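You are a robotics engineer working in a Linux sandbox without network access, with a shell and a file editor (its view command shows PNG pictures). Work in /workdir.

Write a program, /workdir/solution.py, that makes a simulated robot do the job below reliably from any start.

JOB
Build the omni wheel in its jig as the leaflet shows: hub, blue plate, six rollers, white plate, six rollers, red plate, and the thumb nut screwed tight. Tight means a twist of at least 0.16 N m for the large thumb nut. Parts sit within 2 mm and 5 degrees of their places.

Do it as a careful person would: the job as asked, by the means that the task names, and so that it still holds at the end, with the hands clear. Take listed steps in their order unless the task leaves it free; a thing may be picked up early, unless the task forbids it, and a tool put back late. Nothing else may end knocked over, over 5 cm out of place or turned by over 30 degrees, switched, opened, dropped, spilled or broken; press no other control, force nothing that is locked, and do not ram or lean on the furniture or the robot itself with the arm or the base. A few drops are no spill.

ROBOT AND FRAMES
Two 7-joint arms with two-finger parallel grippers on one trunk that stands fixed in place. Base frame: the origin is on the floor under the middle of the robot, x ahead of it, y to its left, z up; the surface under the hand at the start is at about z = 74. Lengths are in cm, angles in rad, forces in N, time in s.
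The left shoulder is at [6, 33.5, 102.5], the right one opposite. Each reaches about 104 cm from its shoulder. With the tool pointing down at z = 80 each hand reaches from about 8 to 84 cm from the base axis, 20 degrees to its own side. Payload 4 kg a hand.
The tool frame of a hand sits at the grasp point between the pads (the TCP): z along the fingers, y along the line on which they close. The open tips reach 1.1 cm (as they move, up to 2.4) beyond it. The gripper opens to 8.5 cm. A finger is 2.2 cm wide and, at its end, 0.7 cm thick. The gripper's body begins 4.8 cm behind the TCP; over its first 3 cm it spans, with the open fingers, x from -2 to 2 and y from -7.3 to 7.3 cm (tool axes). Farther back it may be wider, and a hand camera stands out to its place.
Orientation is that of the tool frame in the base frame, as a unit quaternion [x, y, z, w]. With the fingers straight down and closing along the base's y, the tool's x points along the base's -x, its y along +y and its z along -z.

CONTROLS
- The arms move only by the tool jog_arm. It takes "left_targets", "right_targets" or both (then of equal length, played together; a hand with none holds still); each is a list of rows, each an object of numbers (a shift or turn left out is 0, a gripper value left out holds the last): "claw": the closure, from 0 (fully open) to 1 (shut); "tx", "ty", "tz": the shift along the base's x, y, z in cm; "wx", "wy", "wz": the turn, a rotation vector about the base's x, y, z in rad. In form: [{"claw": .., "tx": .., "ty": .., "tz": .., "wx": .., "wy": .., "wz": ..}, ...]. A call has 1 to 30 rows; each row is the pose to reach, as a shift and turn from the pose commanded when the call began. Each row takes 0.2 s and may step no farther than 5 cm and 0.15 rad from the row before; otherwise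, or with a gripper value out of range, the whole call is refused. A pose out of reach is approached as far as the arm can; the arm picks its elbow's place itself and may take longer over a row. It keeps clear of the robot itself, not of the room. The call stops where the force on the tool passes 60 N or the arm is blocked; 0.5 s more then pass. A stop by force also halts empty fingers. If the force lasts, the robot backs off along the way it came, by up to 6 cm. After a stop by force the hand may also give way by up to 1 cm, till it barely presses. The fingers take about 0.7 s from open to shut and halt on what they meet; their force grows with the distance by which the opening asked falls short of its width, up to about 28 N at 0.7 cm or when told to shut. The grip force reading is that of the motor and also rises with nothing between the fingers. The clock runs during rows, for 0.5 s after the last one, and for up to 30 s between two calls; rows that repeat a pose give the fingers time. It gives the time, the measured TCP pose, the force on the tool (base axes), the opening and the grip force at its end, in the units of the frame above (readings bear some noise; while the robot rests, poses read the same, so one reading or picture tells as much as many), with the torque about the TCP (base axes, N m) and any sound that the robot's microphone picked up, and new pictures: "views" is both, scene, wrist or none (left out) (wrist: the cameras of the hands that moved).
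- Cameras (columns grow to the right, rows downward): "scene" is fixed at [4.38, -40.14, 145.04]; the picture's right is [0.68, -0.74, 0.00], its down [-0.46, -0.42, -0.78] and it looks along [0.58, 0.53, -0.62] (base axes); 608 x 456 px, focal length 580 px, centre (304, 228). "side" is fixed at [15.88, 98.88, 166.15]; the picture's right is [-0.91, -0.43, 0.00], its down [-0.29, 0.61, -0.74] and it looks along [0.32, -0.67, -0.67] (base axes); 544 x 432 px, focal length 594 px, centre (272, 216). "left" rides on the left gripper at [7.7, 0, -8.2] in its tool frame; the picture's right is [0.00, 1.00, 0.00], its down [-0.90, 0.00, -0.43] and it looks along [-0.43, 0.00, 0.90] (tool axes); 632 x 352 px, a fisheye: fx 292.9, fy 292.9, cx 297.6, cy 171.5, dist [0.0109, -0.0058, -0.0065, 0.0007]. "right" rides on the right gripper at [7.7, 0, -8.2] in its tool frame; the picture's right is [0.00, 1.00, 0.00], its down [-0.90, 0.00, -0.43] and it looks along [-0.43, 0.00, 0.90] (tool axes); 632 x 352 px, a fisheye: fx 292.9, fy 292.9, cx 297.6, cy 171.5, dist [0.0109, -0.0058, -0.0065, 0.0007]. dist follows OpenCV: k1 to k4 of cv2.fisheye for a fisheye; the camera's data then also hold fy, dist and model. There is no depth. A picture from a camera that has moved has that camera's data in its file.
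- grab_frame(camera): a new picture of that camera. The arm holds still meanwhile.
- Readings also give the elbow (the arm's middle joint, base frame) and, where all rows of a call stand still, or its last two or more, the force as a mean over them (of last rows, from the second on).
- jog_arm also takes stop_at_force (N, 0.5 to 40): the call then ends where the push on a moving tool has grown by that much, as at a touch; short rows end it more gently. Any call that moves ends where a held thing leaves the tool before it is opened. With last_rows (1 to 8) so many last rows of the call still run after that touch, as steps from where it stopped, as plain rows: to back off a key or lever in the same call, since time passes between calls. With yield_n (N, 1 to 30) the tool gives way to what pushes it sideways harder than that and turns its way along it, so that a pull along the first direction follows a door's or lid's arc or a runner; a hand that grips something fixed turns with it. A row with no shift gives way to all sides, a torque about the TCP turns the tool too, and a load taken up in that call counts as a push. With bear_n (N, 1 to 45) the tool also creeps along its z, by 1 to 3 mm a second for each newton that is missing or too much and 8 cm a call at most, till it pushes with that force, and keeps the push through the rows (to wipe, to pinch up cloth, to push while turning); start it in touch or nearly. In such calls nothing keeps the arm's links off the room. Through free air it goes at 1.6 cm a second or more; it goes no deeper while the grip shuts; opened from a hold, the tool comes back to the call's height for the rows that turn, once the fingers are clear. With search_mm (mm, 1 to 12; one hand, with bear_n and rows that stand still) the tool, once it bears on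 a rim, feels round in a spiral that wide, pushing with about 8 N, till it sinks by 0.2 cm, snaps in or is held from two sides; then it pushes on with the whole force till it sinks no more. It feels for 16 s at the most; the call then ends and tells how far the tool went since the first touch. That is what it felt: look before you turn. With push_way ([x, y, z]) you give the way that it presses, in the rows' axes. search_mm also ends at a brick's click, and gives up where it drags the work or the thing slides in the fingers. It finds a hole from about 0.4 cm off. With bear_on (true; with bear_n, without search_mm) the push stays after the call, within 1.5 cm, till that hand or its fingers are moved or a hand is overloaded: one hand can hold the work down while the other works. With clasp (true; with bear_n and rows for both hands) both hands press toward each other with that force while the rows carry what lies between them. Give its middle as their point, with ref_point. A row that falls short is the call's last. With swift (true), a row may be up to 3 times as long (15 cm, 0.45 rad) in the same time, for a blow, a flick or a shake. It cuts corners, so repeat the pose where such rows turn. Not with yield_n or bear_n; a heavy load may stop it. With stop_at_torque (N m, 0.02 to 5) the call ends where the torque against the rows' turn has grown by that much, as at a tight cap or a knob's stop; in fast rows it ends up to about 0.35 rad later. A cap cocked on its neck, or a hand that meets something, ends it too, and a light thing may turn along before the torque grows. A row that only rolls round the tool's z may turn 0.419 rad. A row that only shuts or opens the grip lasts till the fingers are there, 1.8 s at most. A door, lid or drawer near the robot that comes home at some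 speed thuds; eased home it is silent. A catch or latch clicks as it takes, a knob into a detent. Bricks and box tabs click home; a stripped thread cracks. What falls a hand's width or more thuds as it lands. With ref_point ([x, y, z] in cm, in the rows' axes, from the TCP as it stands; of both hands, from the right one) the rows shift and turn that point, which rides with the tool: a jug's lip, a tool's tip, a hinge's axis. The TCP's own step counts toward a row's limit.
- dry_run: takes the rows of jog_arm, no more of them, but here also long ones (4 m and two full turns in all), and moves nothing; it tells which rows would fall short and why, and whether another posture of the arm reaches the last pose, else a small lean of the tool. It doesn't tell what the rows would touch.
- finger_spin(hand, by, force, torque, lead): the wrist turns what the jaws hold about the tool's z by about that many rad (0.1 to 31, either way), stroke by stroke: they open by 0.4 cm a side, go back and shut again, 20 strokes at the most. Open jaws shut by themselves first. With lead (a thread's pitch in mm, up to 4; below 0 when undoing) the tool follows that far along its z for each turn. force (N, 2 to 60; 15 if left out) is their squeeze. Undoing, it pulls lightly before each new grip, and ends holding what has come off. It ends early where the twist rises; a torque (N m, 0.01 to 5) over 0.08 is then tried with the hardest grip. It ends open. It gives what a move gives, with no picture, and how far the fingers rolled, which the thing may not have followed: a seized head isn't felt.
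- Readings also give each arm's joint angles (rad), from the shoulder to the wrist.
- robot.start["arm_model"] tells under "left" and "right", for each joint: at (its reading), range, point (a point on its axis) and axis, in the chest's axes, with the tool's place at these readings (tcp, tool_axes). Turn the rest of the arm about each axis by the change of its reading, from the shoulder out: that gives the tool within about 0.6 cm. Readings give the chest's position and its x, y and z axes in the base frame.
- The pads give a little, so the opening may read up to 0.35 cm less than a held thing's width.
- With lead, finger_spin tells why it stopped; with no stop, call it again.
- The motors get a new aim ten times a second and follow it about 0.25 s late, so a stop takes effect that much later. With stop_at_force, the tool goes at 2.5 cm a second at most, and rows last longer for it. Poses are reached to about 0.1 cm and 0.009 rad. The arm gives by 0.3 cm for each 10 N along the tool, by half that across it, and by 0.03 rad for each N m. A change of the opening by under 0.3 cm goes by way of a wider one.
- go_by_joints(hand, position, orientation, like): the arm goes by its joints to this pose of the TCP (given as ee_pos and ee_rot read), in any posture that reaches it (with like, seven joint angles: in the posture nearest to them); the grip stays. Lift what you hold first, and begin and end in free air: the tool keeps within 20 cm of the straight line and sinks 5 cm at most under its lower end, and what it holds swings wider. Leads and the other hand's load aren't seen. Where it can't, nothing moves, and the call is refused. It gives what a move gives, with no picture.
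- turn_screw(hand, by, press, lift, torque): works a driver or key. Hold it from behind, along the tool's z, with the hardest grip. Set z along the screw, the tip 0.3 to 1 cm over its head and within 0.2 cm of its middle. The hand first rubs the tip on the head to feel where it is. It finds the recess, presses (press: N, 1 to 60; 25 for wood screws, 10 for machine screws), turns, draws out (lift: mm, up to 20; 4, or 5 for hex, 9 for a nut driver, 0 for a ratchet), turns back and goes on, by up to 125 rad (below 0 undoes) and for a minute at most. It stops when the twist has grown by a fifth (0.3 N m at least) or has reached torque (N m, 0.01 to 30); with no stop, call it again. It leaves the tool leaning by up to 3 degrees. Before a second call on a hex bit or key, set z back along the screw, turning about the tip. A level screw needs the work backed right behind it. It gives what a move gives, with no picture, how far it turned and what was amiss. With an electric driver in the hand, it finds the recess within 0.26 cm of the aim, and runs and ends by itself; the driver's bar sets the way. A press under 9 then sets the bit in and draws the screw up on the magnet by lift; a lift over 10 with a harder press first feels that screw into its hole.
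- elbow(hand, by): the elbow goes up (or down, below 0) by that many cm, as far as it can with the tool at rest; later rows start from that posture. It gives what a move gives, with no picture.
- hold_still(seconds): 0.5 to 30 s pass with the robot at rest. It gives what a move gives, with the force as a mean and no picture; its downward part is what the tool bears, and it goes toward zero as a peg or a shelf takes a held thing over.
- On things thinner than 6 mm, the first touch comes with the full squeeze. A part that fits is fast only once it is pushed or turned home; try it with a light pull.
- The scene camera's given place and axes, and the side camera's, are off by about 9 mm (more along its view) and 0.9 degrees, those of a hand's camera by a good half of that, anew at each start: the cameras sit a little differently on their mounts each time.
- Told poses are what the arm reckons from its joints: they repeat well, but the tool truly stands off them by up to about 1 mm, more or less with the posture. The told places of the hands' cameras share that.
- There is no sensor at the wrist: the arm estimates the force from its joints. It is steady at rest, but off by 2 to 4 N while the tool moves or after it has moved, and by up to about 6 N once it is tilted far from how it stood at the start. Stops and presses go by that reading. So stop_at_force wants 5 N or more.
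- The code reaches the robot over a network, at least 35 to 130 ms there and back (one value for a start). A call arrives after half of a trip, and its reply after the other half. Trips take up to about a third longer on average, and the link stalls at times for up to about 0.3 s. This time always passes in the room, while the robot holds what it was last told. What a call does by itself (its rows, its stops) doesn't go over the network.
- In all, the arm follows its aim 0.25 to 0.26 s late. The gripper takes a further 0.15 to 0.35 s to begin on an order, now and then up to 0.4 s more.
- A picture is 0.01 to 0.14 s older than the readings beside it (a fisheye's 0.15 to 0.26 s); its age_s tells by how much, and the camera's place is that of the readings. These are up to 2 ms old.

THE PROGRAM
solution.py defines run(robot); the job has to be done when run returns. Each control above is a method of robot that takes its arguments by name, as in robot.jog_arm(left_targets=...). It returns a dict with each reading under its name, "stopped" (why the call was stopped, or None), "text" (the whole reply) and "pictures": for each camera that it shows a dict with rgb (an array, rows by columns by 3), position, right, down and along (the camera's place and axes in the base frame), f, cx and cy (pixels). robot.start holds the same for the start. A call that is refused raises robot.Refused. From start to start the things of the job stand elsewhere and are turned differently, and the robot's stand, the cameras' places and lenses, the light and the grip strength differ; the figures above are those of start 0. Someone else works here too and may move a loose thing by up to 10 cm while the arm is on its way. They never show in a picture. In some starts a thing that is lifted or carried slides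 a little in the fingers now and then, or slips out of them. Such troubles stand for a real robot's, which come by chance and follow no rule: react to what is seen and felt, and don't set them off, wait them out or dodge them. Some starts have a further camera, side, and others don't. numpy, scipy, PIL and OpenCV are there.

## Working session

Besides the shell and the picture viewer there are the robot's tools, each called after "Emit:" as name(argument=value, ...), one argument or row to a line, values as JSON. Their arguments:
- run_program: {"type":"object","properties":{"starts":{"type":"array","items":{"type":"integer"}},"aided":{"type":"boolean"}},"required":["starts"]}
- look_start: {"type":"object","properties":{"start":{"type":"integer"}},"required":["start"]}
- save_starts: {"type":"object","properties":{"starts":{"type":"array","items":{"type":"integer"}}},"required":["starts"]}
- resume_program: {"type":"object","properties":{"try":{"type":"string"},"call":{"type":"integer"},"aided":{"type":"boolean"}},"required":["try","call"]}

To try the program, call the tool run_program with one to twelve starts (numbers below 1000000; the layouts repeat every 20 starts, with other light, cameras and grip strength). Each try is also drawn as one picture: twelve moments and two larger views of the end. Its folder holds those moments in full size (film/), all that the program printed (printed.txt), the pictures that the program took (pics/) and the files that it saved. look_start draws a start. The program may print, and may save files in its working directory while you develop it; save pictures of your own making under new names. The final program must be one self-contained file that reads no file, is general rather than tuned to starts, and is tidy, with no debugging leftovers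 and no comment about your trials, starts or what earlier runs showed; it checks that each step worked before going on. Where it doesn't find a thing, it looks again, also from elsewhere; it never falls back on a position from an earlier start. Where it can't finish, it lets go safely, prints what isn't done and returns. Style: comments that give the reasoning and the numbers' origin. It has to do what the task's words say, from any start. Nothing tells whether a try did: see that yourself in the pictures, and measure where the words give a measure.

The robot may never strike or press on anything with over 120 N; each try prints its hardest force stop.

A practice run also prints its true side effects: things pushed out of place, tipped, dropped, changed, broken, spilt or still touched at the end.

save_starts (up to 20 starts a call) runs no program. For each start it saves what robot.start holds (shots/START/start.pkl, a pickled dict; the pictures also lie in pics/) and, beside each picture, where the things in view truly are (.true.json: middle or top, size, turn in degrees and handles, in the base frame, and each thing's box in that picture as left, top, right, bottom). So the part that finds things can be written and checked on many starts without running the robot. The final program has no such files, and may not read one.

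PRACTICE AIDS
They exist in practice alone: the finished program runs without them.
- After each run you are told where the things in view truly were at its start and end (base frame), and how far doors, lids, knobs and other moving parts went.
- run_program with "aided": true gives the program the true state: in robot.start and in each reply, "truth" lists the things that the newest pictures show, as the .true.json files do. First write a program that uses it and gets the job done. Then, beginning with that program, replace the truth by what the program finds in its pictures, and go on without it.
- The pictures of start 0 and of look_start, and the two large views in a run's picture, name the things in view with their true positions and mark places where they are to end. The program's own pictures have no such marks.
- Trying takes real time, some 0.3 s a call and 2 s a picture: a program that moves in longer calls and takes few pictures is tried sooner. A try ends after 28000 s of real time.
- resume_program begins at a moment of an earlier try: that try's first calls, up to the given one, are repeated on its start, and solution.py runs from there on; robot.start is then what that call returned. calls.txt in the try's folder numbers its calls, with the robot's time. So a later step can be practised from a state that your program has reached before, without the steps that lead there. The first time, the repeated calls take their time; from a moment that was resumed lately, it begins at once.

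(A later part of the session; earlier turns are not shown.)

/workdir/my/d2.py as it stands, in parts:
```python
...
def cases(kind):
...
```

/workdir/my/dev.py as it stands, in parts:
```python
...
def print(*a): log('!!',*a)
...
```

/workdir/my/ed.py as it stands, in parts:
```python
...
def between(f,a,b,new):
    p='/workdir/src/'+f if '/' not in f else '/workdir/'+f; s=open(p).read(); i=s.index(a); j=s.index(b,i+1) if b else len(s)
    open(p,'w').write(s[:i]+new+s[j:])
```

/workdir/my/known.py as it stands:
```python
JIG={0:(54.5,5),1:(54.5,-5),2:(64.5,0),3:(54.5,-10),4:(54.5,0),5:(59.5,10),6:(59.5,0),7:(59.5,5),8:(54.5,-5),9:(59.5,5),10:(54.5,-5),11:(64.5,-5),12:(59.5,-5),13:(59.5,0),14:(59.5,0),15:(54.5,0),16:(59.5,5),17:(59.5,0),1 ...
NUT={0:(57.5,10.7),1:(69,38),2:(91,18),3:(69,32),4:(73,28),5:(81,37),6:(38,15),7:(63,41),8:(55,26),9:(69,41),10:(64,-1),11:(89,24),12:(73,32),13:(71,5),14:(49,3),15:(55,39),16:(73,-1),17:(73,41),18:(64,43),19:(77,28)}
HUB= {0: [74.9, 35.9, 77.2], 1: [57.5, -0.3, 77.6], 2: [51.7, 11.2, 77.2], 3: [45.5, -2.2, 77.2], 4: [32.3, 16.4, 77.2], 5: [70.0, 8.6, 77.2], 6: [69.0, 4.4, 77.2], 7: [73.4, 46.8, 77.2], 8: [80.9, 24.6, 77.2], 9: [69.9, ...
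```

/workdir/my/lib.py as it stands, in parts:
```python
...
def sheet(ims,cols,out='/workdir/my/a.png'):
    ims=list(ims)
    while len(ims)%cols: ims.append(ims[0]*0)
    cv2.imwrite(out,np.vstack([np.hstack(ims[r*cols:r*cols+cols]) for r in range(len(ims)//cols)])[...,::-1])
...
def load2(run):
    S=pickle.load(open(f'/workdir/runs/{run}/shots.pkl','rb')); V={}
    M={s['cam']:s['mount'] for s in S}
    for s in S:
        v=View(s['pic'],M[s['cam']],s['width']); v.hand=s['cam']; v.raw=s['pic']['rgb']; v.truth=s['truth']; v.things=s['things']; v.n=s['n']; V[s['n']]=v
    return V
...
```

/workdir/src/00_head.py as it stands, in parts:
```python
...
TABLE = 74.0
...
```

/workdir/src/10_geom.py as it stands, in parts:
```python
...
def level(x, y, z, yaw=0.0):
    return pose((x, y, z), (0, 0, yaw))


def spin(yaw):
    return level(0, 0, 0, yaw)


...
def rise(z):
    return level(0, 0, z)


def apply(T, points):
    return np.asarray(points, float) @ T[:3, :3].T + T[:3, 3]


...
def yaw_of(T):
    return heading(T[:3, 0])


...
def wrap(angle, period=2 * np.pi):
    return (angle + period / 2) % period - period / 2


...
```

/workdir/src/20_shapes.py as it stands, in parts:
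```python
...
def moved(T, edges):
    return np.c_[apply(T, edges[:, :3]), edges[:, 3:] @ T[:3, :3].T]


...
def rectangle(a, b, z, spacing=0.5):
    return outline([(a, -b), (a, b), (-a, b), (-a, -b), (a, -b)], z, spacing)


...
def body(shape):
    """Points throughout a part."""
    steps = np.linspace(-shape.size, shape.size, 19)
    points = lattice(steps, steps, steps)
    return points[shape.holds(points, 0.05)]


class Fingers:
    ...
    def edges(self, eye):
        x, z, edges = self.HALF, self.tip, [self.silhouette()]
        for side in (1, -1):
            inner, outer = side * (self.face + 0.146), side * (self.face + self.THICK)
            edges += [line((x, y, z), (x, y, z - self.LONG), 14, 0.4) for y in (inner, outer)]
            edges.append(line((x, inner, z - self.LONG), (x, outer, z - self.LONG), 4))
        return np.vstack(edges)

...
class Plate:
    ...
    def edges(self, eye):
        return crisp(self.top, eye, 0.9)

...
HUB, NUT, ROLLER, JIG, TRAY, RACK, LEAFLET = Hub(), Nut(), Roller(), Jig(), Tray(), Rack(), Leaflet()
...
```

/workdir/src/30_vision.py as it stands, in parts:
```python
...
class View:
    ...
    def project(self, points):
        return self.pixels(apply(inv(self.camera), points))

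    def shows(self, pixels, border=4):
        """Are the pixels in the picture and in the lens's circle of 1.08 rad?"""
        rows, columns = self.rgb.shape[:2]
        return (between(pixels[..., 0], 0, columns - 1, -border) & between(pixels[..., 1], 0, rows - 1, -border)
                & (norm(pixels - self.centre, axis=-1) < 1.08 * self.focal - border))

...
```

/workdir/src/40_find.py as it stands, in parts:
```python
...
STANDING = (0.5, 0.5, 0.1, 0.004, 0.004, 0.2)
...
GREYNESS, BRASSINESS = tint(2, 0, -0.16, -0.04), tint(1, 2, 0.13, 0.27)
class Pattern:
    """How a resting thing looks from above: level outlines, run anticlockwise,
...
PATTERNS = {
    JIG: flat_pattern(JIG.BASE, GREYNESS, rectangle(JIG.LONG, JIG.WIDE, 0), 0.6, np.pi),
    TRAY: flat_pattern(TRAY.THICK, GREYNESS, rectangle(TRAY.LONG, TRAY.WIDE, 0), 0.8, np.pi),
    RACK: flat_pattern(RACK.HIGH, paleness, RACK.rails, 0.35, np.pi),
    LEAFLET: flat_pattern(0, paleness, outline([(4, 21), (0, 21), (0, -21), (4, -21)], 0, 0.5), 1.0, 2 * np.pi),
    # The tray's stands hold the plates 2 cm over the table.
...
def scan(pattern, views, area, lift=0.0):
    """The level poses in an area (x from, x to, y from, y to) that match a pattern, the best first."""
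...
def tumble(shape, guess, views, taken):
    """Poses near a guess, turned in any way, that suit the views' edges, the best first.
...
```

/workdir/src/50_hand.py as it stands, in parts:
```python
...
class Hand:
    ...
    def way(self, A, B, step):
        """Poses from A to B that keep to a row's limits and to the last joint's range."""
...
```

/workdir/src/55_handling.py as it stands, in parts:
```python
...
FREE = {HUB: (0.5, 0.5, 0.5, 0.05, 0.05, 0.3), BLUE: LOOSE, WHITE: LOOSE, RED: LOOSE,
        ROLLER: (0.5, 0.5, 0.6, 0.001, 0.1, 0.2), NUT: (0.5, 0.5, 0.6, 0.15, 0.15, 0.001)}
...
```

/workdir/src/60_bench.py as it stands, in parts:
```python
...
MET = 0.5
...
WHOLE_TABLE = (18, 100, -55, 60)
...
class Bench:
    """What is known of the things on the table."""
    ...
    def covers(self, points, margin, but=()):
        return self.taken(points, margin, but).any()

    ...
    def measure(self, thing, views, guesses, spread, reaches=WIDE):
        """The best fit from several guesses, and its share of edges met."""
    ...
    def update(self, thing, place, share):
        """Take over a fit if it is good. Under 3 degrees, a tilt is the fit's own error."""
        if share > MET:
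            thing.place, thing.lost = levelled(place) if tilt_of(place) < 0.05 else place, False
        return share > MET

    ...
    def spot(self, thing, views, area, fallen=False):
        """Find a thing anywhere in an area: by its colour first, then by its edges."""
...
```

```bash
cd /workdir/my; cat dev.py; echo ------; cat lib.py; echo ------; cat d2.py; echo ------; cat x3.py; echo -----; cat ed.py; echo -----; cat st.py
```

```text
# ---- development only
import pickle, time
np.set_printoptions(suppress=True, precision=2, linewidth=200)
LOG=open('log.txt','w'); SHOTS=[]; NCALL=[0]; TRUTH={}; JOB=[]; NOW=[0]
def log(*a):
    _print(f'[{NCALL[0]}]',*[f'{x:.2f}' if isinstance(x,(float,np.floating)) else x for x in a],file=LOG,flush=True)
import builtins; _print=builtins.print
def print(*a): log('!!',*a)
def V3(v,f='.2f'): return '('+','.join(format(x,f) for x in v)+')'
def P(T): return f'{V3(T[:3,3])} y{np.degrees(yaw_of(T)):.1f} t{np.degrees(tilt_of(T)):.1f}' if T is not None else None
def D(T): return f'{V3(10*T[:3,3],".1f")}mm{V3(np.degrees(turn_of(T)),".1f")}'
class Spy:
    def __init__(s,r): s.r=r; s.start=r.start; s.Refused=r.Refused
    def __getattr__(s,n):
        f=getattr(s.r,n)
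        def g(**k):
            NCALL[0]+=1; r=f(**k); NOW[0]=r.get('time_s',NOW[0])
            if 'truth' in r: TRUTH['now']=r['truth']
            keys=('time_s','left_','right_','chest','left joints allow','right joints allow')
            t=' '.join(l for l in r['text'].split('\n') if not l.startswith(keys)).split('; the commanded')[0].replace('the force on the tool changed by as much as was asked','FORCE')
            if n!='grab_frame' and t.strip(): log('   >',n,t[:300])
            return r
        return g
def look(self):
    pic=self.robot.grab_frame(camera=self.side)["pictures"][self.side]; v=View(pic,self.mount,self.width); v.n=NCALL[0]
    SHOTS.append(dict(n=NCALL[0],cam=self.side,pic=pic,width=self.width,mount=self.mount,truth=TRUTH.get('now'),hold=self.hold,load=self.load and self.load.name,
       things=[(t.name,t.place,t.lost,t.racked,t.seated) for t in JOB[0].bench.things]))
    return v
Hand.look=look
NAMES={'hub':'hex hub','blu':'lower plate','whi':'middle plate','red':'upper plate','rol':'roller'}
def terr(t,T=None):
    T=t.place if T is None else T
    c=[q for q in TRUTH.get('now') or [] if q['name']==NAMES.get(t.name[:3])]
    if not c or T is None: return ''
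    m=apply(T,(0,0,3.2 if t.shape is HUB else -getattr(t.shape,'thick',0)/2)); q=min(c,key=lambda q:norm(m-q['centre']))
    return f"err{V3(10*(m-q['centre']),'.0f')} tt{q['tilt']}"
def hook(cls,name,after=None,before=None):
    f=getattr(cls,name,None)
    if f is None: return
    def g(self,*a,**k):
        b=before(self,*a,**k) if before else None
        r=f(self,*a,**k)
        if after: after(self,r,b,*a,**k)
        return r
    setattr(cls,name,g)
LAST={}
hook(Job,'__init__',lambda s,*a:JOB.append(s))
hook(Job,'step',before=lambda s:log('==',s.undone()[:1],f'{NOW[0]:.0f}s'))
hook(Job,'survey',lambda s,*a:log('survey',[round(h.mount_share,2) for h in s.hands]))
hook(Bench,'measure',lambda s,r,b,t,*a,**k:LAST.__setitem__(t,r))
hook(Bench,'update',lambda s,r,b,t,p,sh:LAST.__setitem__(t,(p,sh)))
hook(Bench,'spot',lambda s,r,b,t,*a:log('spot',t.name,r,*((LAST[t][1],P(LAST[t][0]),terr(t)) if t in LAST else ())))
hook(Bench,'refine',lambda s,r,b,t,v:log('refine',t.name,LAST[t][1],P(LAST[t][0]),terr(t)))
hook(Job,'sight',lambda s,r,*a:log('grip',s.hand.side,f'lean{np.degrees(tilt_of(r@DOWN)):.0f} roll{s.hand.roll(r):.1f}'))
hook(Hand,'shut',lambda s,*a:log('width',s.width))
SET=[]
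hook(Hand,'read',lambda s,*a,**k:SET.append((s.tool,s.aim)))
def _s0(s,g,*a): SET.clear(); SET.append((s.tool,s.aim))
hook(Hand,'settle',lambda s,r,b,g,*a:log('settle',*[V3(10*(T-g)[:3,3],'.1f')+'a'+V3(10*(A-g)[:3,3],'.1f') for T,A in SET]),_s0)
hook(Job,'look_at_load',lambda s,r,b:log('held',LAST[s.hand.load][1],V3(10*(s.hand.hold-b)[:3,3],'.1f'),V3(np.degrees(turn_of(s.hand.hold@inv(b))),'.1f'),terr(s.hand.load),'base',LAST[s.bench.base_of(s.hand.load)][1]),lambda s:s.hand.hold)
hook(Job,'insert',lambda s,r,b,g:log('insert',r,V3(10*(s.hand.tool-g)[:3,3],'.1f'),f'lean{np.degrees(tilt_of(g@DOWN)):.0f}'))
def _chk(s,r,b,t,v):
    seat=min((q@w for q in s.bench.seats(t) for w in turns(2 if t.shape is ROLLER else 12)),key=lambda T:norm(T-LAST[t][0]))
    log('check',t.name,r,LAST[t][1],D(inv(seat)@LAST[t][0]),terr(t,seat),f'twist{np.degrees(s.bench.twist()):.1f}')
hook(Job,'check',_chk)
hook(Job,'set_aside',lambda s,*a:log('aside',P(s.hand.tool@DOWN)))
_run=run
def run(robot):
    t=time.process_time()
    try: _run(Spy(robot))
    finally:
        pickle.dump(SHOTS,open('shots.pkl','wb')); log('cpu',time.process_time()-t,'pics',len(SHOTS))
------
import glob,pickle
for f in sorted(glob.glob('/workdir/src/*.py')): exec(compile(open(f).read(),f,'exec'))
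np.set_printoptions(suppress=True,precision=3,linewidth=170)
def load(run):
    S=pickle.load(open(f'/workdir/runs/{run}/shots.pkl','rb')); V=[]
    for s in S:
        v=View(s['pic'],TOLD_MOUNT,s['read'][s['cam']+'_grip_width']); v.tag=s['tag']; v.hand=s['cam']; v.raw=s['pic']['rgb']; V.append(v)
    return V
def calib(V):
    for h in ('left','right'):
        m,sh=calibrate([v for v in V if v.hand==h and v.tag=='jig'])
        for v in V:
            if v.hand==h: v.mount=m
    return V
def crop(v,uv,size=500,pad=12,pts=None):
    m=(uv.min(0)+uv.max(0))/2; h=(uv.max(0)-uv.min(0)).max()/2+pad; s=size/2/h
    A=np.array([[s,0,size/2-s*m[0]],[0,s,size/2-s*m[1]]]); im=cv2.warpAffine(np.clip(getattr(v,'raw',v.rgb),0,255).astype(np.uint8),A,(size,size),flags=cv2.INTER_CUBIC)
    for u in (uv if pts is None else pts)@A[:,:2].T+A[:,2]: cv2.circle(im,tuple(np.round(u*16).astype(int)),16,(0,255,0),-1,cv2.LINE_AA,4)
    return im
def sheet(ims,cols,out='/workdir/my/a.png'):
    ims=list(ims)
    while len(ims)%cols: ims.append(ims[0]*0)
    cv2.imwrite(out,np.vstack([np.hstack(ims[r*cols:r*cols+cols]) for r in range(len(ims)//cols)])[...,::-1])
STS=(0,2,4,5,6,10,11,13,15,18)
def load2(run):
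    S=pickle.load(open(f'/workdir/runs/{run}/shots.pkl','rb')); V={}
    M={s['cam']:s['mount'] for s in S}
    for s in S:
        v=View(s['pic'],M[s['cam']],s['width']); v.hand=s['cam']; v.raw=s['pic']['rgb']; v.truth=s['truth']; v.things=s['things']; v.n=s['n']; V[s['n']]=v
    return V
def P(T): return f'{T[:3,3].round(2)} y{np.degrees(yaw_of(T)):.1f} t{np.degrees(tilt_of(T)):.1f}'
def D(T): return f'{(10*T[:3,3]).round(2)}mm {np.degrees(turn_of(T)).round(1)}'
def pics(run,ns,cols=2):
    V=load2(run); ims=[]
    for n in ns:
        im=np.array(V[n].raw,np.uint8).copy(); cv2.putText(im,str(n),(5,20),0,.6,(255,255,0),2); ims.append(im)
    sheet(ims,cols)
def job_at(run,n=None):
    """A Job with the beliefs that the run had at picture n."""
    S=pickle.load(open(f'/workdir/runs/{run}/shots.pkl','rb')); s=S[-1] if n is None else [q for q in S if q['n']==n][0]
    class R: start=pickle.load(open(f"/workdir/shots/{int(run.split('start')[1])%20}/start.pkl",'rb'))
    j=Job(R)
    for t,q in zip(j.bench.things,s['things']): _,t.place,t.lost,t.racked,t.seated=q
    for h in j.hands: h.aim=h.tool=h.home
    return j
------
from lib import *
import time,sys
NAMES={'hub':'hex hub','blu':'lower plate','whi':'middle plate','red':'upper plate','rol':'roller'}
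def cases(kind):
    C=pickle.load(open('drops.pkl','rb'))
    C+=[dict(run='008_start11',name='hub',at=np.array([64.5,-5,78]),ns=[43,45,47])]
    for run,name,at in (('009_start13','hub',(59.5,0)),('009_start14','hub',(59.5,0)),('009_start22','hub',(64.5,0)),('009_start14','blue plate',(59.5,0)),('009_start22','blue plate',(64.5,0)),('009_start4','white plate',(54.5,0)),('009_start14','white plate',(59.5,0)),('009_start22','white plate',(64.5,0)),('009_start13','red plate',(59.5,0)),('009_start17','roller 1',(59.5,-5)),('009_start17','roller 2',(59.5,5)),('009_start17','roller 5',(56,2)),('009_start3','roller 5',(52,-9)),('009_start6','roller 3',(59.5,5))):
        import re
        n=int(re.search(r'\[(\d+)\] LAND '+name,open(f'../runs/{run}/log.txt').read())[1]); ns=[s['n'] for s in pickle.load(open(f'../runs/{run}/shots.pkl','rb')) if s['n']<=n]
        C.append(dict(run=run,name=name,at=np.array([*at,78.]),ns=ns[-10:] if name=='hub' else ns[-3:]))
    for c in C:
        if not any(k in c['name'] for k in kind): continue
        V=load2(c['run']); views=[V[n] for n in c['ns'][:3]]; b=Bench()
        for t,q in zip(b.things,views[0].things): _,t.place,t.lost,t.racked,t.seated=q
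        part=[t for t in b.things if t.name==c['name']][0]; part.lost=True
        for t in b.parts:
            if (c['run'],t.name) in FOUND and t is not part: t.place=FOUND[c['run'],t.name]
        yield c,b,part,views
try: FOUND=pickle.load(open('found.pkl','rb'))
except Exception: FOUND={}
def show(v,shape,T,txt,size=200):
    e=shape.edges(inv(inv(v.camera)@T)[:3,3])[:,:3]; e=e[~hidden(e,(inv(T)@v.camera)[:3,3],shape,-.03)]; uv=v.project(apply(T,e))
    im=crop(v,uv,size,14,uv[::1+len(uv)//120]); cv2.putText(im,txt,(3,14),0,.45,(255,255,0),1); return im
if __name__=='__main__':
    ims=[]; out=[]
    for c,b,part,views in cases(sys.argv[1:]):
        t=time.time(); x,y,_=c['at']; last=[]
        up=b.update; b.update=lambda th,p,s:(last.append((p,s)),up(th,p,s))[1]
        ok=b.spot(part,views,(x-16,x+16,y-16,y+16),True)
        if not last: out.append(f"{c['run'][-2:]}:{c['name'][-2:]} none"); continue
        T,sh=last[-1]; m=apply(T,(0,0,3.2 if part.shape is HUB else -getattr(part.shape,'thick',0)/2))
        q=min((q for q in views[-1].truth+views[0].truth if q['name']==NAMES.get(part.name[:3])),key=lambda q:norm(m-q['centre']),default=None)
        out.append(f"{c['run'][-2:]}:{c['name'][:1]+c['name'][-1:]} {sh:.2f} e{norm(m-q['centre']) if q else -1:.1f} t{np.degrees(tilt_of(T) if part.shape is not ROLLER else np.arccos(T[2,0])):.0f}/{q and q['tilt']} {time.time()-t:.0f}s")
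        if ok and (not q or norm(m-q['centre'])<.5): FOUND[c['run'],part.name]=T
        ims.append(show(views[1],part.shape,T,out[-1][:11]))
    print('; '.join(out)); sheet(ims,min(7,len(ims))); pickle.dump(FOUND,open('found.pkl','wb'))
------

# ---- drop experiment
RNG=np.random.default_rng()
DROP=[False]; _play=Hand.play
def play(self,poses,width=None,**o):
    if not(DROP[0] and self.load): return _play(self,poses,width,**o)
    DROP[0]=False; poses=poses[:30]; k=RNG.integers(0,max(1,len(poses)-3)); n=len(poses); poses=poses[:k+6]
    steps=[np.r_[(T-self.aim)[:3,3],turn_of(T@inv(self.aim))].tolist() for T in poses]
    rows=[dict(zip(("tx","ty","tz","wx","wy","wz"),s)) for s in steps]
    for r in rows[k:]: r['claw']=1-(self.width+0.8)/FULL_OPENING
    a,b=(poses[min(k+j,len(poses)-1)]@self.hold for j in (0,1))
    log('DROP',self.load.name,f'{k}/{n}',P(b),'v',V3(5*(b-a)[:3,3],'.0f'))
    self.load.place=b; self.load.lost=True; self.load=None
    self.read(self.robot.jog_arm(**{self.side+'_targets':rows}),poses[-1])
    self.move(rise(4)@self.aim,step=1.5)
    raise Trouble('dropped')
Hand.play=play
def drop(job,part):
    b=job.bench
    try:
        job.pick(part); hand=job.hand
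        goal=job.plan_seat(hand,part,hand.hold)[1]
        if goal is None: goal=job.plan_rest(hand,part,hand.hold)[1]
        DROP[0]=True; job.travel(rise(HANDLING[part.shape].lead+1.3)@goal)
    except Trouble as t:
        DROP[0]=False
        if str(t)!='dropped': log('!!',t); return
    part.lost=False
    try:
        job.look_around(part.middle)
        if part is b.hub: job.survey(0.4)
    except Trouble as t: log('!!',t)
    c=[q for q in TRUTH['now'] if q['name']==NAMES.get(part.name[:3],'large thumb nut') and all(norm(o.middle-q['centre'])>1.2 for o in b.known([part]) if o.shape is part.shape)]
    if not c: log('LAND',part.name,'unseen'); part.lost=True; return
    q=min(c,key=lambda q:norm(part.middle-q['centre'])); log('LAND',part.name,q['centre'],q['yaw'],q['tilt'],'moved',norm((part.middle-q['centre'])[:2]))
    part.place=pose(q['centre']-part.middle)@part.place
def _run(robot):
    job=Job(robot); job.find_all(); b=job.bench; blue,white,red=b.plates
    if RNG.random()<0.5:
        log('EXP A'); b.base_of=lambda p:b.jig
        for p in (b.hub,blue,b.nut,white,red): drop(job,p)
    else:
        log('EXP B')
        for _ in range(8):
            try:
                if not blue.seated: job.step()
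            except Trouble as t: log('!!',t)
        for p in b.rollers[:10]:
            k=b.rollers.index(p)%6; seats=Bench.seats(b,p); b.seats=lambda p:[seats[k]]
            drop(job,p)
        del b.seats
        for p in (white,b.nut,red): drop(job,p)
-----
def ed(f,*pairs):
    p='/workdir/src/'+f if '/' not in f else '/workdir/'+f; s=open(p).read()
    for a,b in zip(pairs[::2],pairs[1::2]):
        assert s.count(a)==1,(s.count(a),a); s=s.replace(a,b)
    open(p,'w').write(s)
def between(f,a,b,new):
    p='/workdir/src/'+f if '/' not in f else '/workdir/'+f; s=open(p).read(); i=s.index(a); j=s.index(b,i+1) if b else len(s)
    open(p,'w').write(s[:i]+new+s[j:])
-----
import sys,re,glob,numpy as np
run=sys.argv[1]; A={}
def add(k,v): A.setdefault(k,[]).append(float(v))
for d in sorted(glob.glob(f'/workdir/runs/{run}_start*'),key=lambda d:int(d.split('start')[1])):
    L=open(d+'/log.txt').read().split('\n'); out=[]; begun=False; cur=''
    for l in L:
        w=l.split()
        if len(w)<2: continue
        n=w[0][1:-1]
        if w[1]=='==': begun=True; cur=w[2][2:5]
        m=re.search(r' (\d\.\d\d) ',l)
        if w[1]=='spot' and (begun or 'False' in l): out.append(f"{n}spot:{w[2][:3]}{'-' if 'False' in l else '+'}{m and m[1]}")
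        if w[1]=='refine':
            add('refine '+w[2][:3],m[1])
            if float(m[1])<.56: out.append(f'{n}ref:{w[2][:3]}{m[1]}')
        if w[1]=='held':
            add('held '+cur,w[2]); add('base '+cur,w[-1])
            if float(w[2])<.56: out.append(f'{n}held:{cur}{w[2]}')
        if w[1]=='check': add('check '+cur,m[1])
        if w[1]=='insert':
            add('ins '+cur,w[3].strip('()').split(',')[2])
            if w[2]=='False': out.append(f'{n}ins-{cur}')
        if w[1]=='!!' and not(out and out[-1].endswith(' '.join(w[2:])[:60])): out.append('OK' if 'is built' in l else f"{n}!{' '.join(w[2:])[:60]}")
        if w[1]=='>' and not re.search('FORCE$|finger_spin',l): out.append(f"{n}>{cur}:{' '.join(w[3:])[:int(sys.argv[2]) if sys.argv[2:] else 12]}")
    print(d.split('start')[1]+':',' | '.join(out)[:700])
print('; '.join(f'{k} {min(v):.2f}/{np.median(v):.2f}/{max(v):.2f}' for k,v in sorted(A.items())))
```

```bash
cd /workdir/my; cat > e1.py <<'EOF'
from ed import *
between('60_bench.py','    def spot(','    def fill_rack','''    def spot(self, thing, views, area, fallen=False):
        """Find a thing anywhere in an area: by its colour first, then by its edges.
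        One that has fallen may also lie on others, turned in any way."""
        middle = body(thing.shape).mean(axis=0, keepdims=True)

        def free(T):
            return not self.covers(apply(T, middle), 0, [thing])

        def seeing(T):
            showing = [view for view in views if view.shows(view.project(apply(T, middle)), 15).all()]
            return sorted(showing or views, key=lambda view: norm((view.camera - T)[:3, 3]))[:3]

        def match(guesses, spread):
            place, share = self.measure(thing, seeing(guesses[0]), guesses, spread)
            return place, share * free(place)

        matches = [(0, None, 0)]
        hints = []
        for pattern in PATTERNS[thing.shape]:
            peaks = (peak for peak in scan(pattern, views, area, 1.0 * fallen) if free(peak[1] @ pattern.rests[0]))
            for rank, (score, T) in enumerate(islice(peaks, 4 + 2 * fallen)):
                place, share = match([T @ rest for rest in pattern.rests], pattern.spread)
                matches.append((share + score * (share > MET and not fallen), place, share))
                hints.append((rank, T @ pattern.rests[0]))
        for _, hint in sorted(hints, key=first):
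            if not fallen or max(matches, key=first)[2] > 0.65:
                break
            place, share = match(tumble(thing.shape, hint, seeing(hint), self.taken)[:8], FREE[thing.shape])
            matches.append((share, place, share))
        return self.update(thing, *max(matches, key=first)[1:])

''')
EOF
python e1.py; rm -f found.pkl; time python d2.py hub nut
```

```text
23:tt 0.90 e-1.0 t10/None 0s; 24:tt 0.92 e-1.0 t0/None 0s; 26:hb 0.80 e0.2 t0/0 1s; 26:tt 0.90 e-1.0 t4/None 0s; 33:tt 0.92 e-1.0 t179/None 1s; 34:hb 0.81 e0.0 t1/0 1s; 34:tt 0.93 e-1.0 t0/None 0s; 36:hb 0.63 e0.2 t104/104 12s; 36:tt 0.95 e-1.0 t1/None 0s; 37:hb 0.74 e0.3 t14/13 2s; 37:tt 0.79 e-1.0 t66/None 1s; 39:hb 0.71 e0.2 t119/120 4s; 39:tt 0.91 e-1.0 t37/None 1s; 11:hb 0.72 e0.1 t124/125 13s; 13:hb 0.69 e0.1 t12/13 2s; 14:hb 0.78 e0.1 t17/17 3s; 22:hb 0.63 e0.1 t121/121 14s
real	0m58.628s
user	1m23.349s
sys	0m1.015s
```

View /workdir/my/a.png

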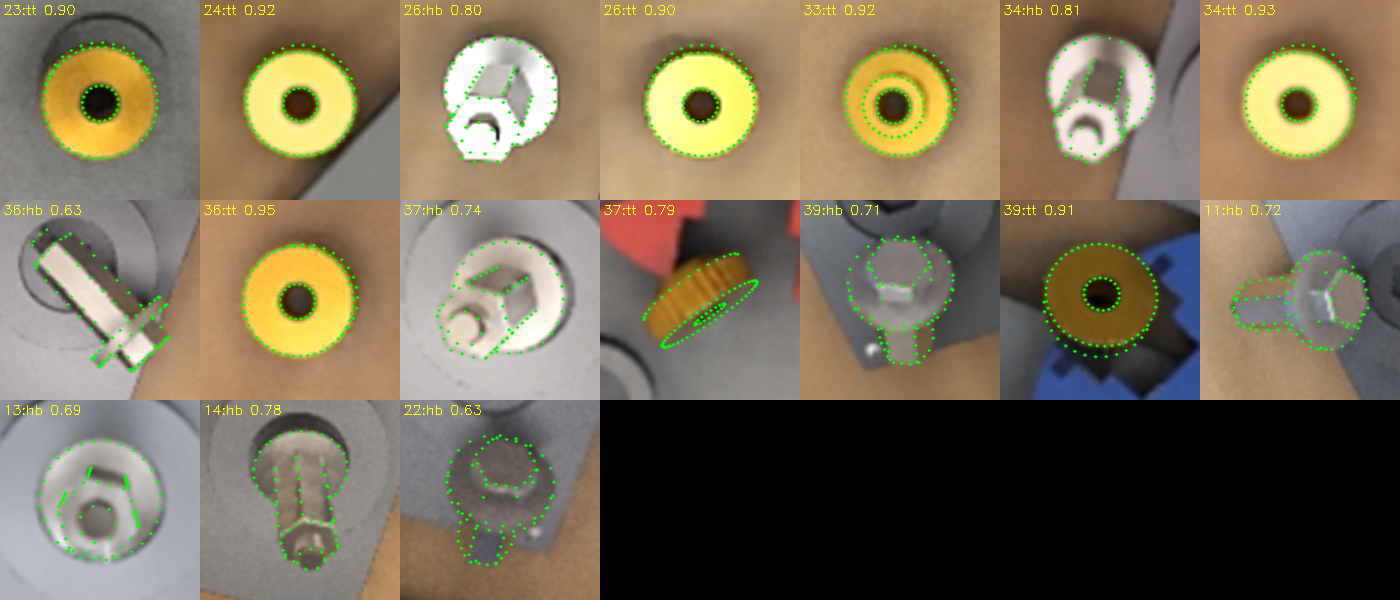

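```bash
cd /workdir/my; time python d2.py plate; cp a.png b.png; time python d2.py roller
```

```text
23:be 0.97 e0.1 t14/14 2s; 23:re 0.99 e0.1 t0/0 0s; 24:we 0.99 e0.1 t15/15 0s; 24:re 0.95 e0.1 t2/2 2s; 26:be 0.96 e0.1 t5/5 0s; 26:we 0.99 e0.1 t12/12 0s; 26:re 0.98 e0.1 t11/11 0s; 33:we 0.99 e0.1 t11/11 0s; 34:be 0.92 e0.1 t0/0 0s; 34:we 0.96 e0.0 t8/8 2s; 34:re 0.94 e0.1 t15/15 0s; 36:be 0.95 e0.0 t11/11 0s; 36:we 0.98 e0.1 t13/13 0s; 36:re 0.98 e0.0 t4/3 1s; 37:be 0.96 e0.2 t13/13 0s; 37:we 0.99 e0.2 t7/7 0s; 39:be 0.95 e0.2 t14/14 0s; 39:we 0.99 e0.1 t0/0 0s; 39:re 0.97 e0.1 t14/14 0s; 14:be 0.92 e0.1 t12/12 1s; 22:be 0.89 e0.1 t18/19 0s; t4:we 0.97 e0.1 t25/25 1s; 14:we 0.90 e0.1 t17/17 0s; 22:we 0.85 e0.1 t15/15 1s; 13:re 0.96 e0.1 t13/13 0s
24:r1 0.84 e0.3 t90/90 0s; 24:r2 0.97 e0.3 t85/84 0s; 24:r3 0.91 e0.3 t89/90 1s; 24:r4 0.98 e0.3 t90/90 0s; 24:r5 0.93 e0.3 t91/90 0s; 24:r6 0.54 e9.2 t95/90 4s; 24:r7 0.73 e0.3 t102/77 2s; 24:r8 0.59 e3.3 t119/73 4s; 24:r9 0.86 e0.3 t98/78 0s; 24:r0 0.49 e10.3 t91/90 5s; 33:r1 0.96 e0.2 t88/90 0s; 33:r2 0.59 e2.2 t109/90 5s; 33:r3 0.83 e0.2 t97/90 2s; 33:r4 0.80 e0.2 t105/73 0s; 33:r5 0.54 e2.0 t67/90 5s; 33:r6 0.95 e0.1 t88/94 0s; 33:r7 0.57 e1.0 t74/90 4s; 33:r8 0.77 e0.1 t149/32 4s; 33:r9 0.76 e0.2 t101/101 5s; 17:r1 0.84 e0.2 t34/146 1s; 17:r2 0.83 e0.1 t108/109 1s; 17:r5 0.82 e0.1 t91/90 0s; t3:r5 0.96 e0.1 t90/90 0s; t6:r3 0.84 e0.2 t91/90 0s
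real	0m18.526s
user	0m23.983s
sys	0m0.620s

real	0m47.979s
user	1m22.984s
sys	0m0.587s
```

View /workdir/my/a.png

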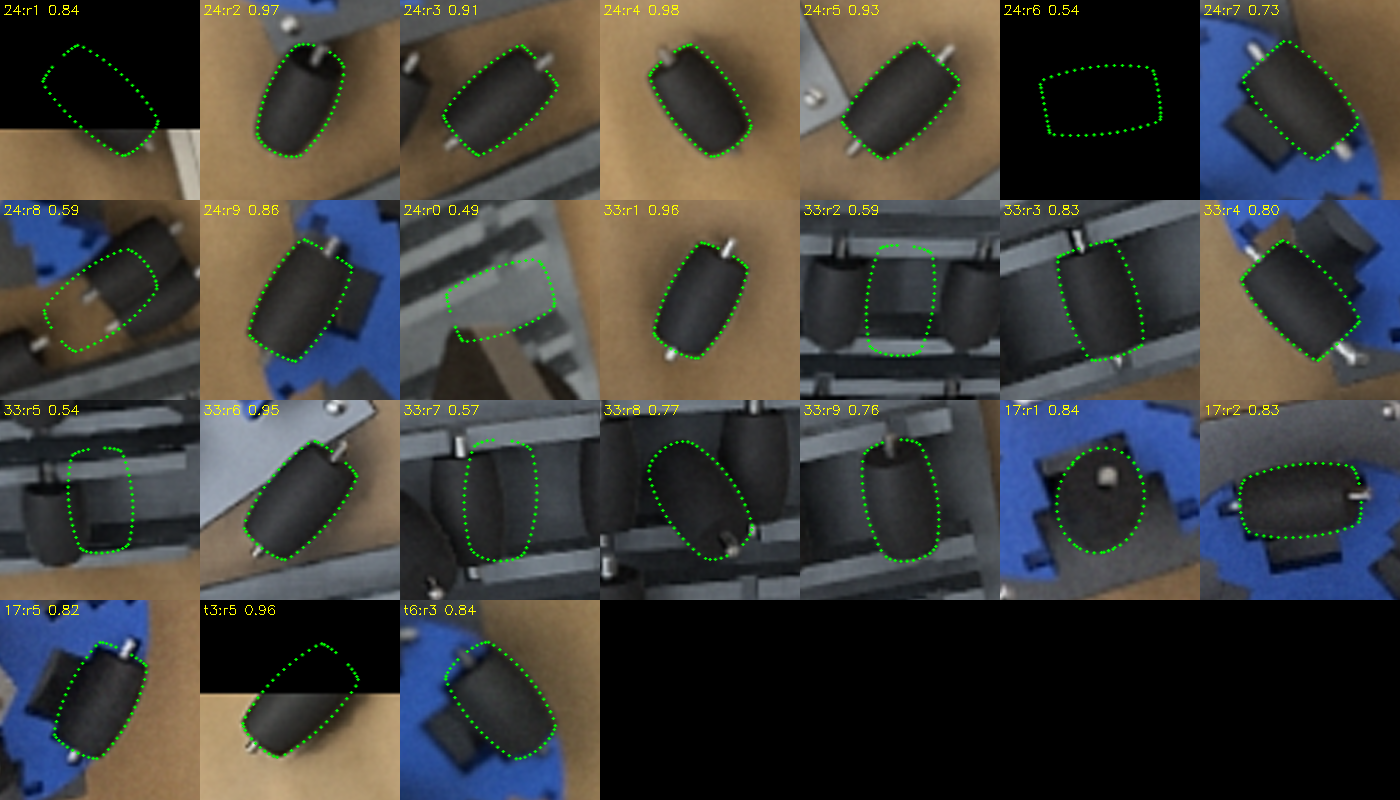

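```bash
cd /workdir/my; grep -E "(DROP|LAND) roller (2|5|7) " ../runs/010_start33/log.txt; grep -E "(DROP|LAND) roller (6|8|10) " ../runs/010_start24/log.txt; grep "spot rack" ../runs/010_start33/log.txt ../runs/010_start24/log.txt; python - <<'EOF'
from d2 import *
ims=[]
for c,b,part,views in cases(['roller']):
    if (c['run'][-2:],c['name'][7:]) in (('33','2'),('33','5'),('33','7'),('24','8')):
        ims.append(np.array(views[1].raw,np.uint8))
sheet(ims,2)
EOF
```

```text
[69] DROP roller 2 14/26 (59.50,-2.29,83.27) y153.6 t0.0 v (0,9,2)
[77] LAND roller 2 [44.8, 15.7, 75.1] 151.00 90 moved 23.23
[105] DROP roller 5 7/16 (61.79,-11.50,79.31) y25.3 t0.0 v (-3,8,-3)
[113] LAND roller 5 [62.1, -12.6, 77.6] 136.00 90 moved 1.15
[129] DROP roller 7 2/21 (58.34,-15.83,80.27) y79.9 t0.0 v (3,9,5)
[137] LAND roller 7 [57.8, -17.8, 77.5] 162.00 90 moved 2.04
[136] DROP roller 6 9/15 (58.80,-4.45,79.34) y64.3 t0.0 v (0,9,1)
[144] LAND roller 6 [59.7, -6.4, 75.3] 129.00 73 moved 2.15
[160] DROP roller 8 18/24 (54.34,5.12,80.86) y-179.7 t0.0 v (0,0,-5)
[168] LAND roller 8 [54.3, 5.2, 76.5] -89.00 90 moved 0.09
[184] DROP roller 10 5/13 (52.71,-7.37,79.09) y112.7 t0.0 v (-5,8,2)
[192] LAND roller 10 [55.0, -8.4, 75.1] -123.00 96 moved 2.51
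../runs/010_start33/log.txt:[17] spot rack True 0.54 (59.19,-20.26,75.60) y69.8 t1.0 
../runs/010_start24/log.txt:[17] spot rack False 0.38 (56.53,-21.64,75.02) y98.9 t0.3 
../runs/010_start24/log.txt:[33] spot rack True 0.90 (55.98,-21.49,76.18) y99.2 t0.2 
```

View /workdir/my/a.png

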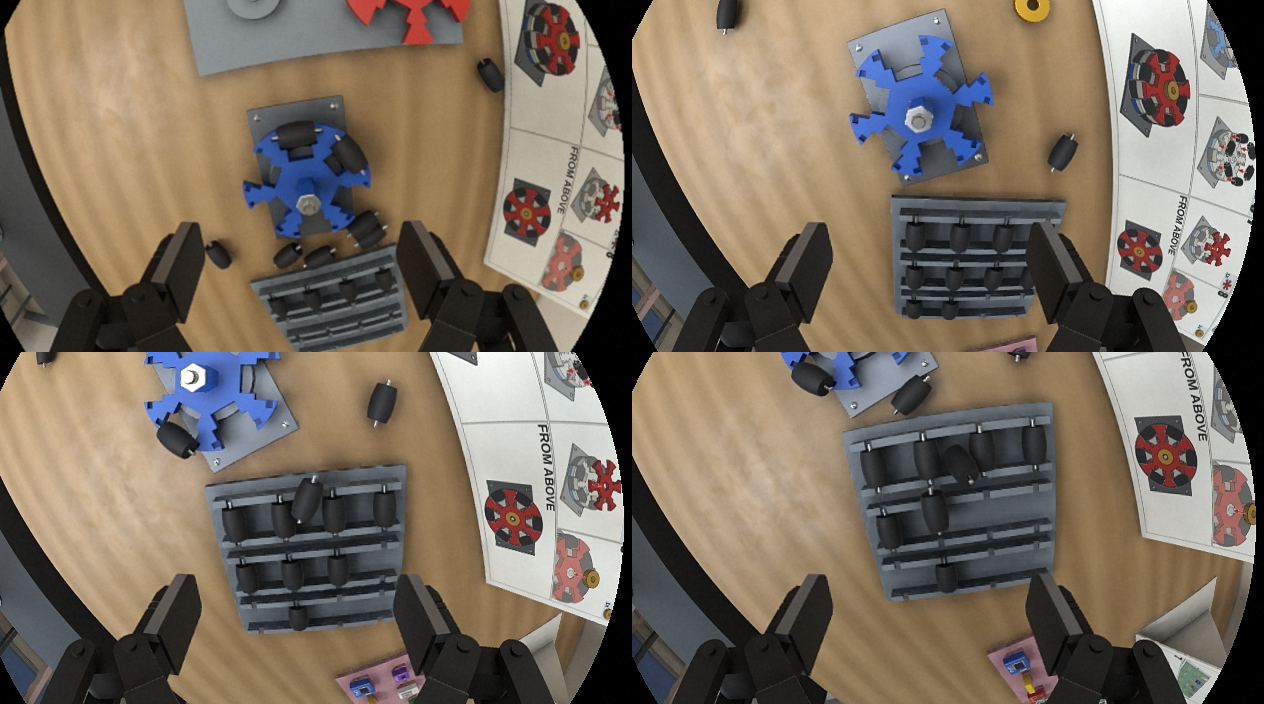

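```bash
cd /workdir/my; cat t9.py; grep -h "spot" ../runs/0{08,09,10}_start*/log.txt | grep -E "^\[(1[0-9])\]" | awk '{k=$3; if($4=="plate"||$4=="nut"){s=$6}else{s=$5}; a[k]=a[k]" "s} END{for(k in a) print k,a[k]}'; ls ../runs
```

```text
from lib import *
import known,time
L={}
for st in STS:
    V=calib(load(f'004_start{st}')); S=[v for v in V if v.tag=='survey']; b=Bench(); t=time.time(); o=[]
    up=b.update; sh={}
    b.update=lambda th,p,s:(sh.__setitem__(th,s),up(th,p,s))[1]
    for th in [b.leaflet,b.jig,b.rack,*b.plates,b.tray,b.nut,b.hub]:
        r=b.spot(th,S,WHOLE_TABLE); o.append(f'{th.name[:3]} {sh.get(th,0):.2f}')
    print(st,*o,'nut',None if b.nut.lost else ((b.nut.middle[:2]-known.NUT[st]).round(1),round(np.degrees(tilt_of(b.nut.place)))),'hub',None if b.hub.lost else ((apply(b.hub.place,(0,0,3.2))-known.HUB[st]).round(1),round(np.degrees(tilt_of(b.hub.place)))),round(time.time()-t))
    L[st]=b.leaflet.place
pickle.dump(L,open('leaf.pkl','wb'))
red  0.91 0.86 0.88 0.85 0.85 0.84 0.89 0.71 0.93 0.86 0.88 0.86 0.83 0.82 0.79 0.81 0.79 0.71 0.89 0.81 0.81 0.73 0.88 0.85 0.78 0.82 0.81 0.87 0.84 0.86
white  0.78 0.88 0.86 0.92 0.89 0.96 0.83 0.85 0.91 0.76 0.86 0.91 0.89 0.94 0.76 0.88 0.87 0.83 0.92 0.88 0.91 0.92 0.89 0.93 0.92 0.91 0.88 0.88 0.88 0.93
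hub  0.66 0.79 0.69 0.71 0.74 0.80 0.77 0.73 0.72 0.60 0.74 0.74 0.79 0.78 0.74 0.78 0.75 0.75 0.79 0.73 0.82 0.73 0.81 0.78 0.81 0.78 0.75 0.73 0.76 0.74
thumb  0.96 0.94 0.81 0.48 0.80 0.92 0.76 0.57 0.84 0.88 0.99 0.94 0.90 0.94 0.88 0.96 0.80 0.59 0.81 0.49 0.94 0.91 0.82 0.94 0.93 0.92 0.93 0.93 0.91 0.87
leaflet  0.98 0.98 0.99 0.81 0.97 1.00 0.91 0.99 0.97 0.98 0.98 0.98 0.98 0.98 0.94 0.95 0.97 0.99 0.97 0.74 0.95 0.98 0.95 0.95 0.98 0.98 0.98 0.93 0.95 0.98
jig  0.86 0.89 0.87 0.98 0.97 0.96 0.89 0.90 0.93 0.95 0.94 0.94 0.89 0.97 0.90 0.89 0.96 0.91 0.94 0.96 0.93 0.90 0.96 0.94 0.95 0.90 0.91 0.93 0.91 0.98
rack  0.58 0.91 0.89 0.44 0.74 0.68 0.90 0.90 0.78 0.54 0.87 0.67 0.88 0.89 0.85 0.90 0.87 0.89 0.90 0.56 0.63 0.77 0.89 0.38 0.80 0.54 0.88 0.86 0.89 0.58
tray  0.90 0.86 0.85 0.89 0.82 0.90 0.89 0.85 0.94 0.83 0.87 0.81 0.90 0.90 0.88 0.82 0.86 0.85 0.92 0.86 0.88 0.89 0.88 0.89 0.88 0.90 0.87 0.91 0.83 0.86
blue  0.75 0.80 0.68 0.82 0.76 0.83 0.83 0.75 0.80 0.70 0.79 0.79 0.81 0.80 0.74 0.83 0.74 0.72 0.83 0.77 0.81 0.85 0.83 0.82 0.88 0.83 0.73 0.82 0.79 0.78
002_start0
003_start0
004_start0
004_start10
004_start11
004_start13
004_start15
004_start18
004_start2
004_start4
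004_start5
004_start6
005_start14
005_start3
005_start6
006_start6
007_start0
007_start10
007_start11
007_start18
007_start2
007_start5
007_start8
007_start9
008_start0
008_start1
008_start10
008_start11
008_start12
008_start15
008_start18
008_start2
008_start5
008_start7
008_start8
008_start9
009_start13
009_start14
009_start16
009_start17
009_start19
009_start22
009_start3
009_start31
009_start4
009_start6
010_start23
010_start24
010_start26
010_start33
010_start34
010_start36
010_start37
010_start39
```

```bash
cd /workdir/my; cat > s1.py <<'EOF'
from lib import *
import sys,time,os
RUNS=sorted(os.path.basename(d) for r in ('008','009','010') for d in glob.glob(f'../runs/{r}_start*'))
def survey(run):
    V=load2(run); return [V[n] for n in sorted(V)[:7]]
def truth(S,name):
    for v in S:
        for q in v.truth or []:
            if name in q['name']: return q
if __name__=='__main__':
    ims=[]
    for run in RUNS:
        S=survey(run); b=Bench()
        if run==RUNS[0]: print({q['name'] for v in S for q in v.truth})
        R=np.unique(np.array([q['centre'] for v in S for q in v.truth if q['name']=='roller']),axis=0); c=R.mean(0)
        p=PATTERNS[RACK][0]; o=[]
        for sc,T in scan(p,S,WHOLE_TABLE)[:4]:
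            o.append(f"{sc:.2f} d{(inv(T)@np.r_[c,1])[:2].round(1)}")
        up=b.update; sh={}
        b.update=lambda th,p,s:(sh.__setitem__(th,(p,s)),up(th,p,s))[1]
        b.spot(b.rack,S,WHOLE_TABLE); T,s=sh[b.rack]
        if s<.8: print(run,len(R),f'{s:.2f}',(inv(T)@np.r_[c,1])[:3].round(1),'|',*o)
EOF
python s1.py
```

```text
{'upper plate', 'roller', 'middle plate', 'hex hub', 'lower plate'}
008_start0 12 0.58 [ 0.3 -0.2  0.3] | 0.47 d[-0.1 -0.4] 0.30 d[-6.1 -0.6] 0.30 d[ 5.9 -0.6] 0.24 d[-4.2 -0.4]
008_start11 12 0.56 [-6.  -0.2 -0. ] | 0.48 d[ 0.1 -0.5] 0.33 d[-6.  -0.2] 0.32 d[6.1 0.2] 0.26 d[-4.1 -0.6]
008_start12 12 0.74 [0.1 0.  0. ] | 0.43 d[ 0.1 -0.5] 0.31 d[-6.   0.3] 0.28 d[ 6.1 -1.3] 0.27 d[6.1 0.2]
008_start15 12 0.68 [ 0.  -0.1 -0. ] | 0.44 d[-0.  -0.2] 0.30 d[-6.   0.3] 0.28 d[ 6.  -0.5] 0.23 d[-4.1 -0.5]
008_start5 12 0.78 [-0.   0.  -0.1] | 0.52 d[0.  1.1] 0.35 d[-5.9  0.9] 0.34 d[6.  0.4] 0.27 d[-4.1  0.1]
008_start7 12 0.54 [0.4 0.4 0.5] | 0.44 d[0.  0.4] 0.31 d[-5.9 -0.4] 0.30 d[-5.9  1.1] 0.29 d[ 6.1 -1.3]
008_start9 12 0.67 [0.  0.  0.1] | 0.40 d[-0.   0.5] 0.28 d[-6.   1.1] 0.27 d[6. 1.] 0.21 d[-4.2  0.3]
009_start31 12 0.56 [-6.  -0.  -0.2] | 0.45 d[0.  0.5] 0.30 d[-6.1 -0. ] 0.29 d[6.  0.4] 0.24 d[-4.1  0.5]
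009_start4 12 0.63 [ 0.  -0.1  0.1] | 0.45 d[-0.  -0.6] 0.44 d[-0.   0.8] 0.32 d[-6.   0.1] 0.29 d[6.  0.4]
009_start6 12 0.77 [ 0.1 -0.2  0. ] | 0.45 d[0.1 1.1] 0.44 d[-0.  -1.3] 0.32 d[-5.9  1.1] 0.31 d[-6.1 -1.3]
010_start24 12 0.49 [-5.4 -0.1  0.3] | 0.46 d[ 0.  -0.4] 0.46 d[-0.   0.8] 0.33 d[-6.   0.1] 0.32 d[-6.  -1.3]
010_start33 12 0.54 [ 0.1 -0.1  0.6] | 0.52 d[-0.   0.3] 0.38 d[-6.1  0.4] 0.32 d[ 6.  -0.5] 0.28 d[-4.2  0.5]
010_start39 12 0.58 [ 0.1 -0.2  0.1] | 0.42 d[ 0.1 -0.5] 0.41 d[0.1 1.1] 0.28 d[-6.  -0.6] 0.28 d[ 6.1 -0.6]
```

```bash
cd /workdir/my; cat > s2.py <<'EOF'
from s1 import *
rest=rise(TABLE+RACK.HIGH)
PS={'rails':Pattern([rest@level(0,y,0) for y in (0,.5,-.5,1,-1)],paleness,[moved(rest,RACK.rails)],0.35,np.pi,STANDING),
    'grey':Pattern([rest,rest@spin(np.pi/2)],GREYNESS,[moved(rest,rectangle(RACK.HALF,RACK.HALF,RACK.FLOOR))],0.6,np.pi/2,STANDING),
    'dark':Pattern([rest],darkness,[moved(rest@s,rectangle(ROLLER.HALF,1.0,0,0.5)) for s in RACK.slots],0.4,np.pi,STANDING)}
out={k:[] for k in PS}
for run in RUNS:
    S=survey(run); b=Bench()
    R=np.unique(np.array([q['centre'] for v in S for q in v.truth if q['name']=='roller']),axis=0); c=R.mean(0)
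    yaw=np.radians(truth(S,'roller')['yaw'])
    for k,p in PS.items():
        pk=scan(p,S,WHOLE_TABLE); sc,T=pk[0]; G=[T@r for r in p.rests]
        seeing=sorted([v for v in S if v.shows(v.project(G[0][None,:3,3]),15).all()],key=lambda v:norm((v.camera-G[0])[:3,3]))[:3]
        Q,s=b.measure(b.rack,seeing,G,p.spread)
        out[k].append((sc,pk[1][0],norm(T[:2,3]-c[:2]),np.degrees(abs(wrap(yaw_of(T)-yaw,np.pi/2))),s,norm(Q[:3,3]-c)))
for k in out:
    print(k)
    for n,r in zip('score second d0 yaw0 share d'.split(),np.array(out[k]).T): print('  ',n,np.sort(r).round(2)[[0,1,2,15,-3,-2,-1]])
EOF
python s2.py
```

```text
rails
   score [0.36 0.39 0.4  0.45 0.52 0.52 0.54]
   second [0.24 0.27 0.28 0.33 0.44 0.45 0.46]
   d0 [0.15 0.16 0.2  0.38 1.07 1.08 1.34]
   yaw0 [0.06 0.06 0.07 0.59 1.07 1.07 1.18]
   share [0.42 0.47 0.54 0.86 0.9  0.9  0.91]
   d [0.1  0.12 0.13 0.2  0.61 0.62 2.22]
grey
   score [0.77 0.79 0.82 0.94 0.96 0.97 0.97]
   second [0.34 0.42 0.43 0.52 0.55 0.55 0.56]
   d0 [0.08 0.08 0.1  0.18 0.33 0.37 0.38]
   yaw0 [0.05 0.05 0.08 0.83 1.32 1.45 1.45]
   share [0.39 0.43 0.53 0.87 0.9  0.9  0.9 ]
   d [0.11 0.12 0.12 0.2  0.43 0.6  1.03]
dark
   score [0.31 0.32 0.33 0.4  0.47 0.49 0.49]
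   second [0.22 0.24 0.25 0.3  0.36 0.37 0.37]
   d0 [0.02 0.03 0.04 0.13 0.22 0.23 0.28]
   yaw0 [0.   0.   0.05 0.32 1.   1.05 1.16]
   share [0.46 0.52 0.53 0.88 0.9  0.9  0.91]
   d [0.1  0.11 0.13 0.2  0.49 0.61 0.97]
```

```bash
cd /workdir/my; sed -i 's/b.measure(b.rack,seeing,G,p.spread)/b.measure(b.rack,seeing,G,p.spread,NARROW)/' s2.py; python s2.py | grep -E "^[a-z]|share| d "
```

```text
rails
   share [0.85 0.85 0.86 0.88 0.9  0.9  0.9 ]
   d [0.08 0.09 0.11 0.19 0.24 0.27 0.33]
grey
   share [0.84 0.85 0.86 0.88 0.9  0.9  0.9 ]
   d [0.08 0.1  0.11 0.19 0.24 0.27 0.33]
dark
   share [0.84 0.85 0.85 0.88 0.9  0.9  0.9 ]
   d [0.08 0.1  0.11 0.18 0.24 0.27 0.32]
```

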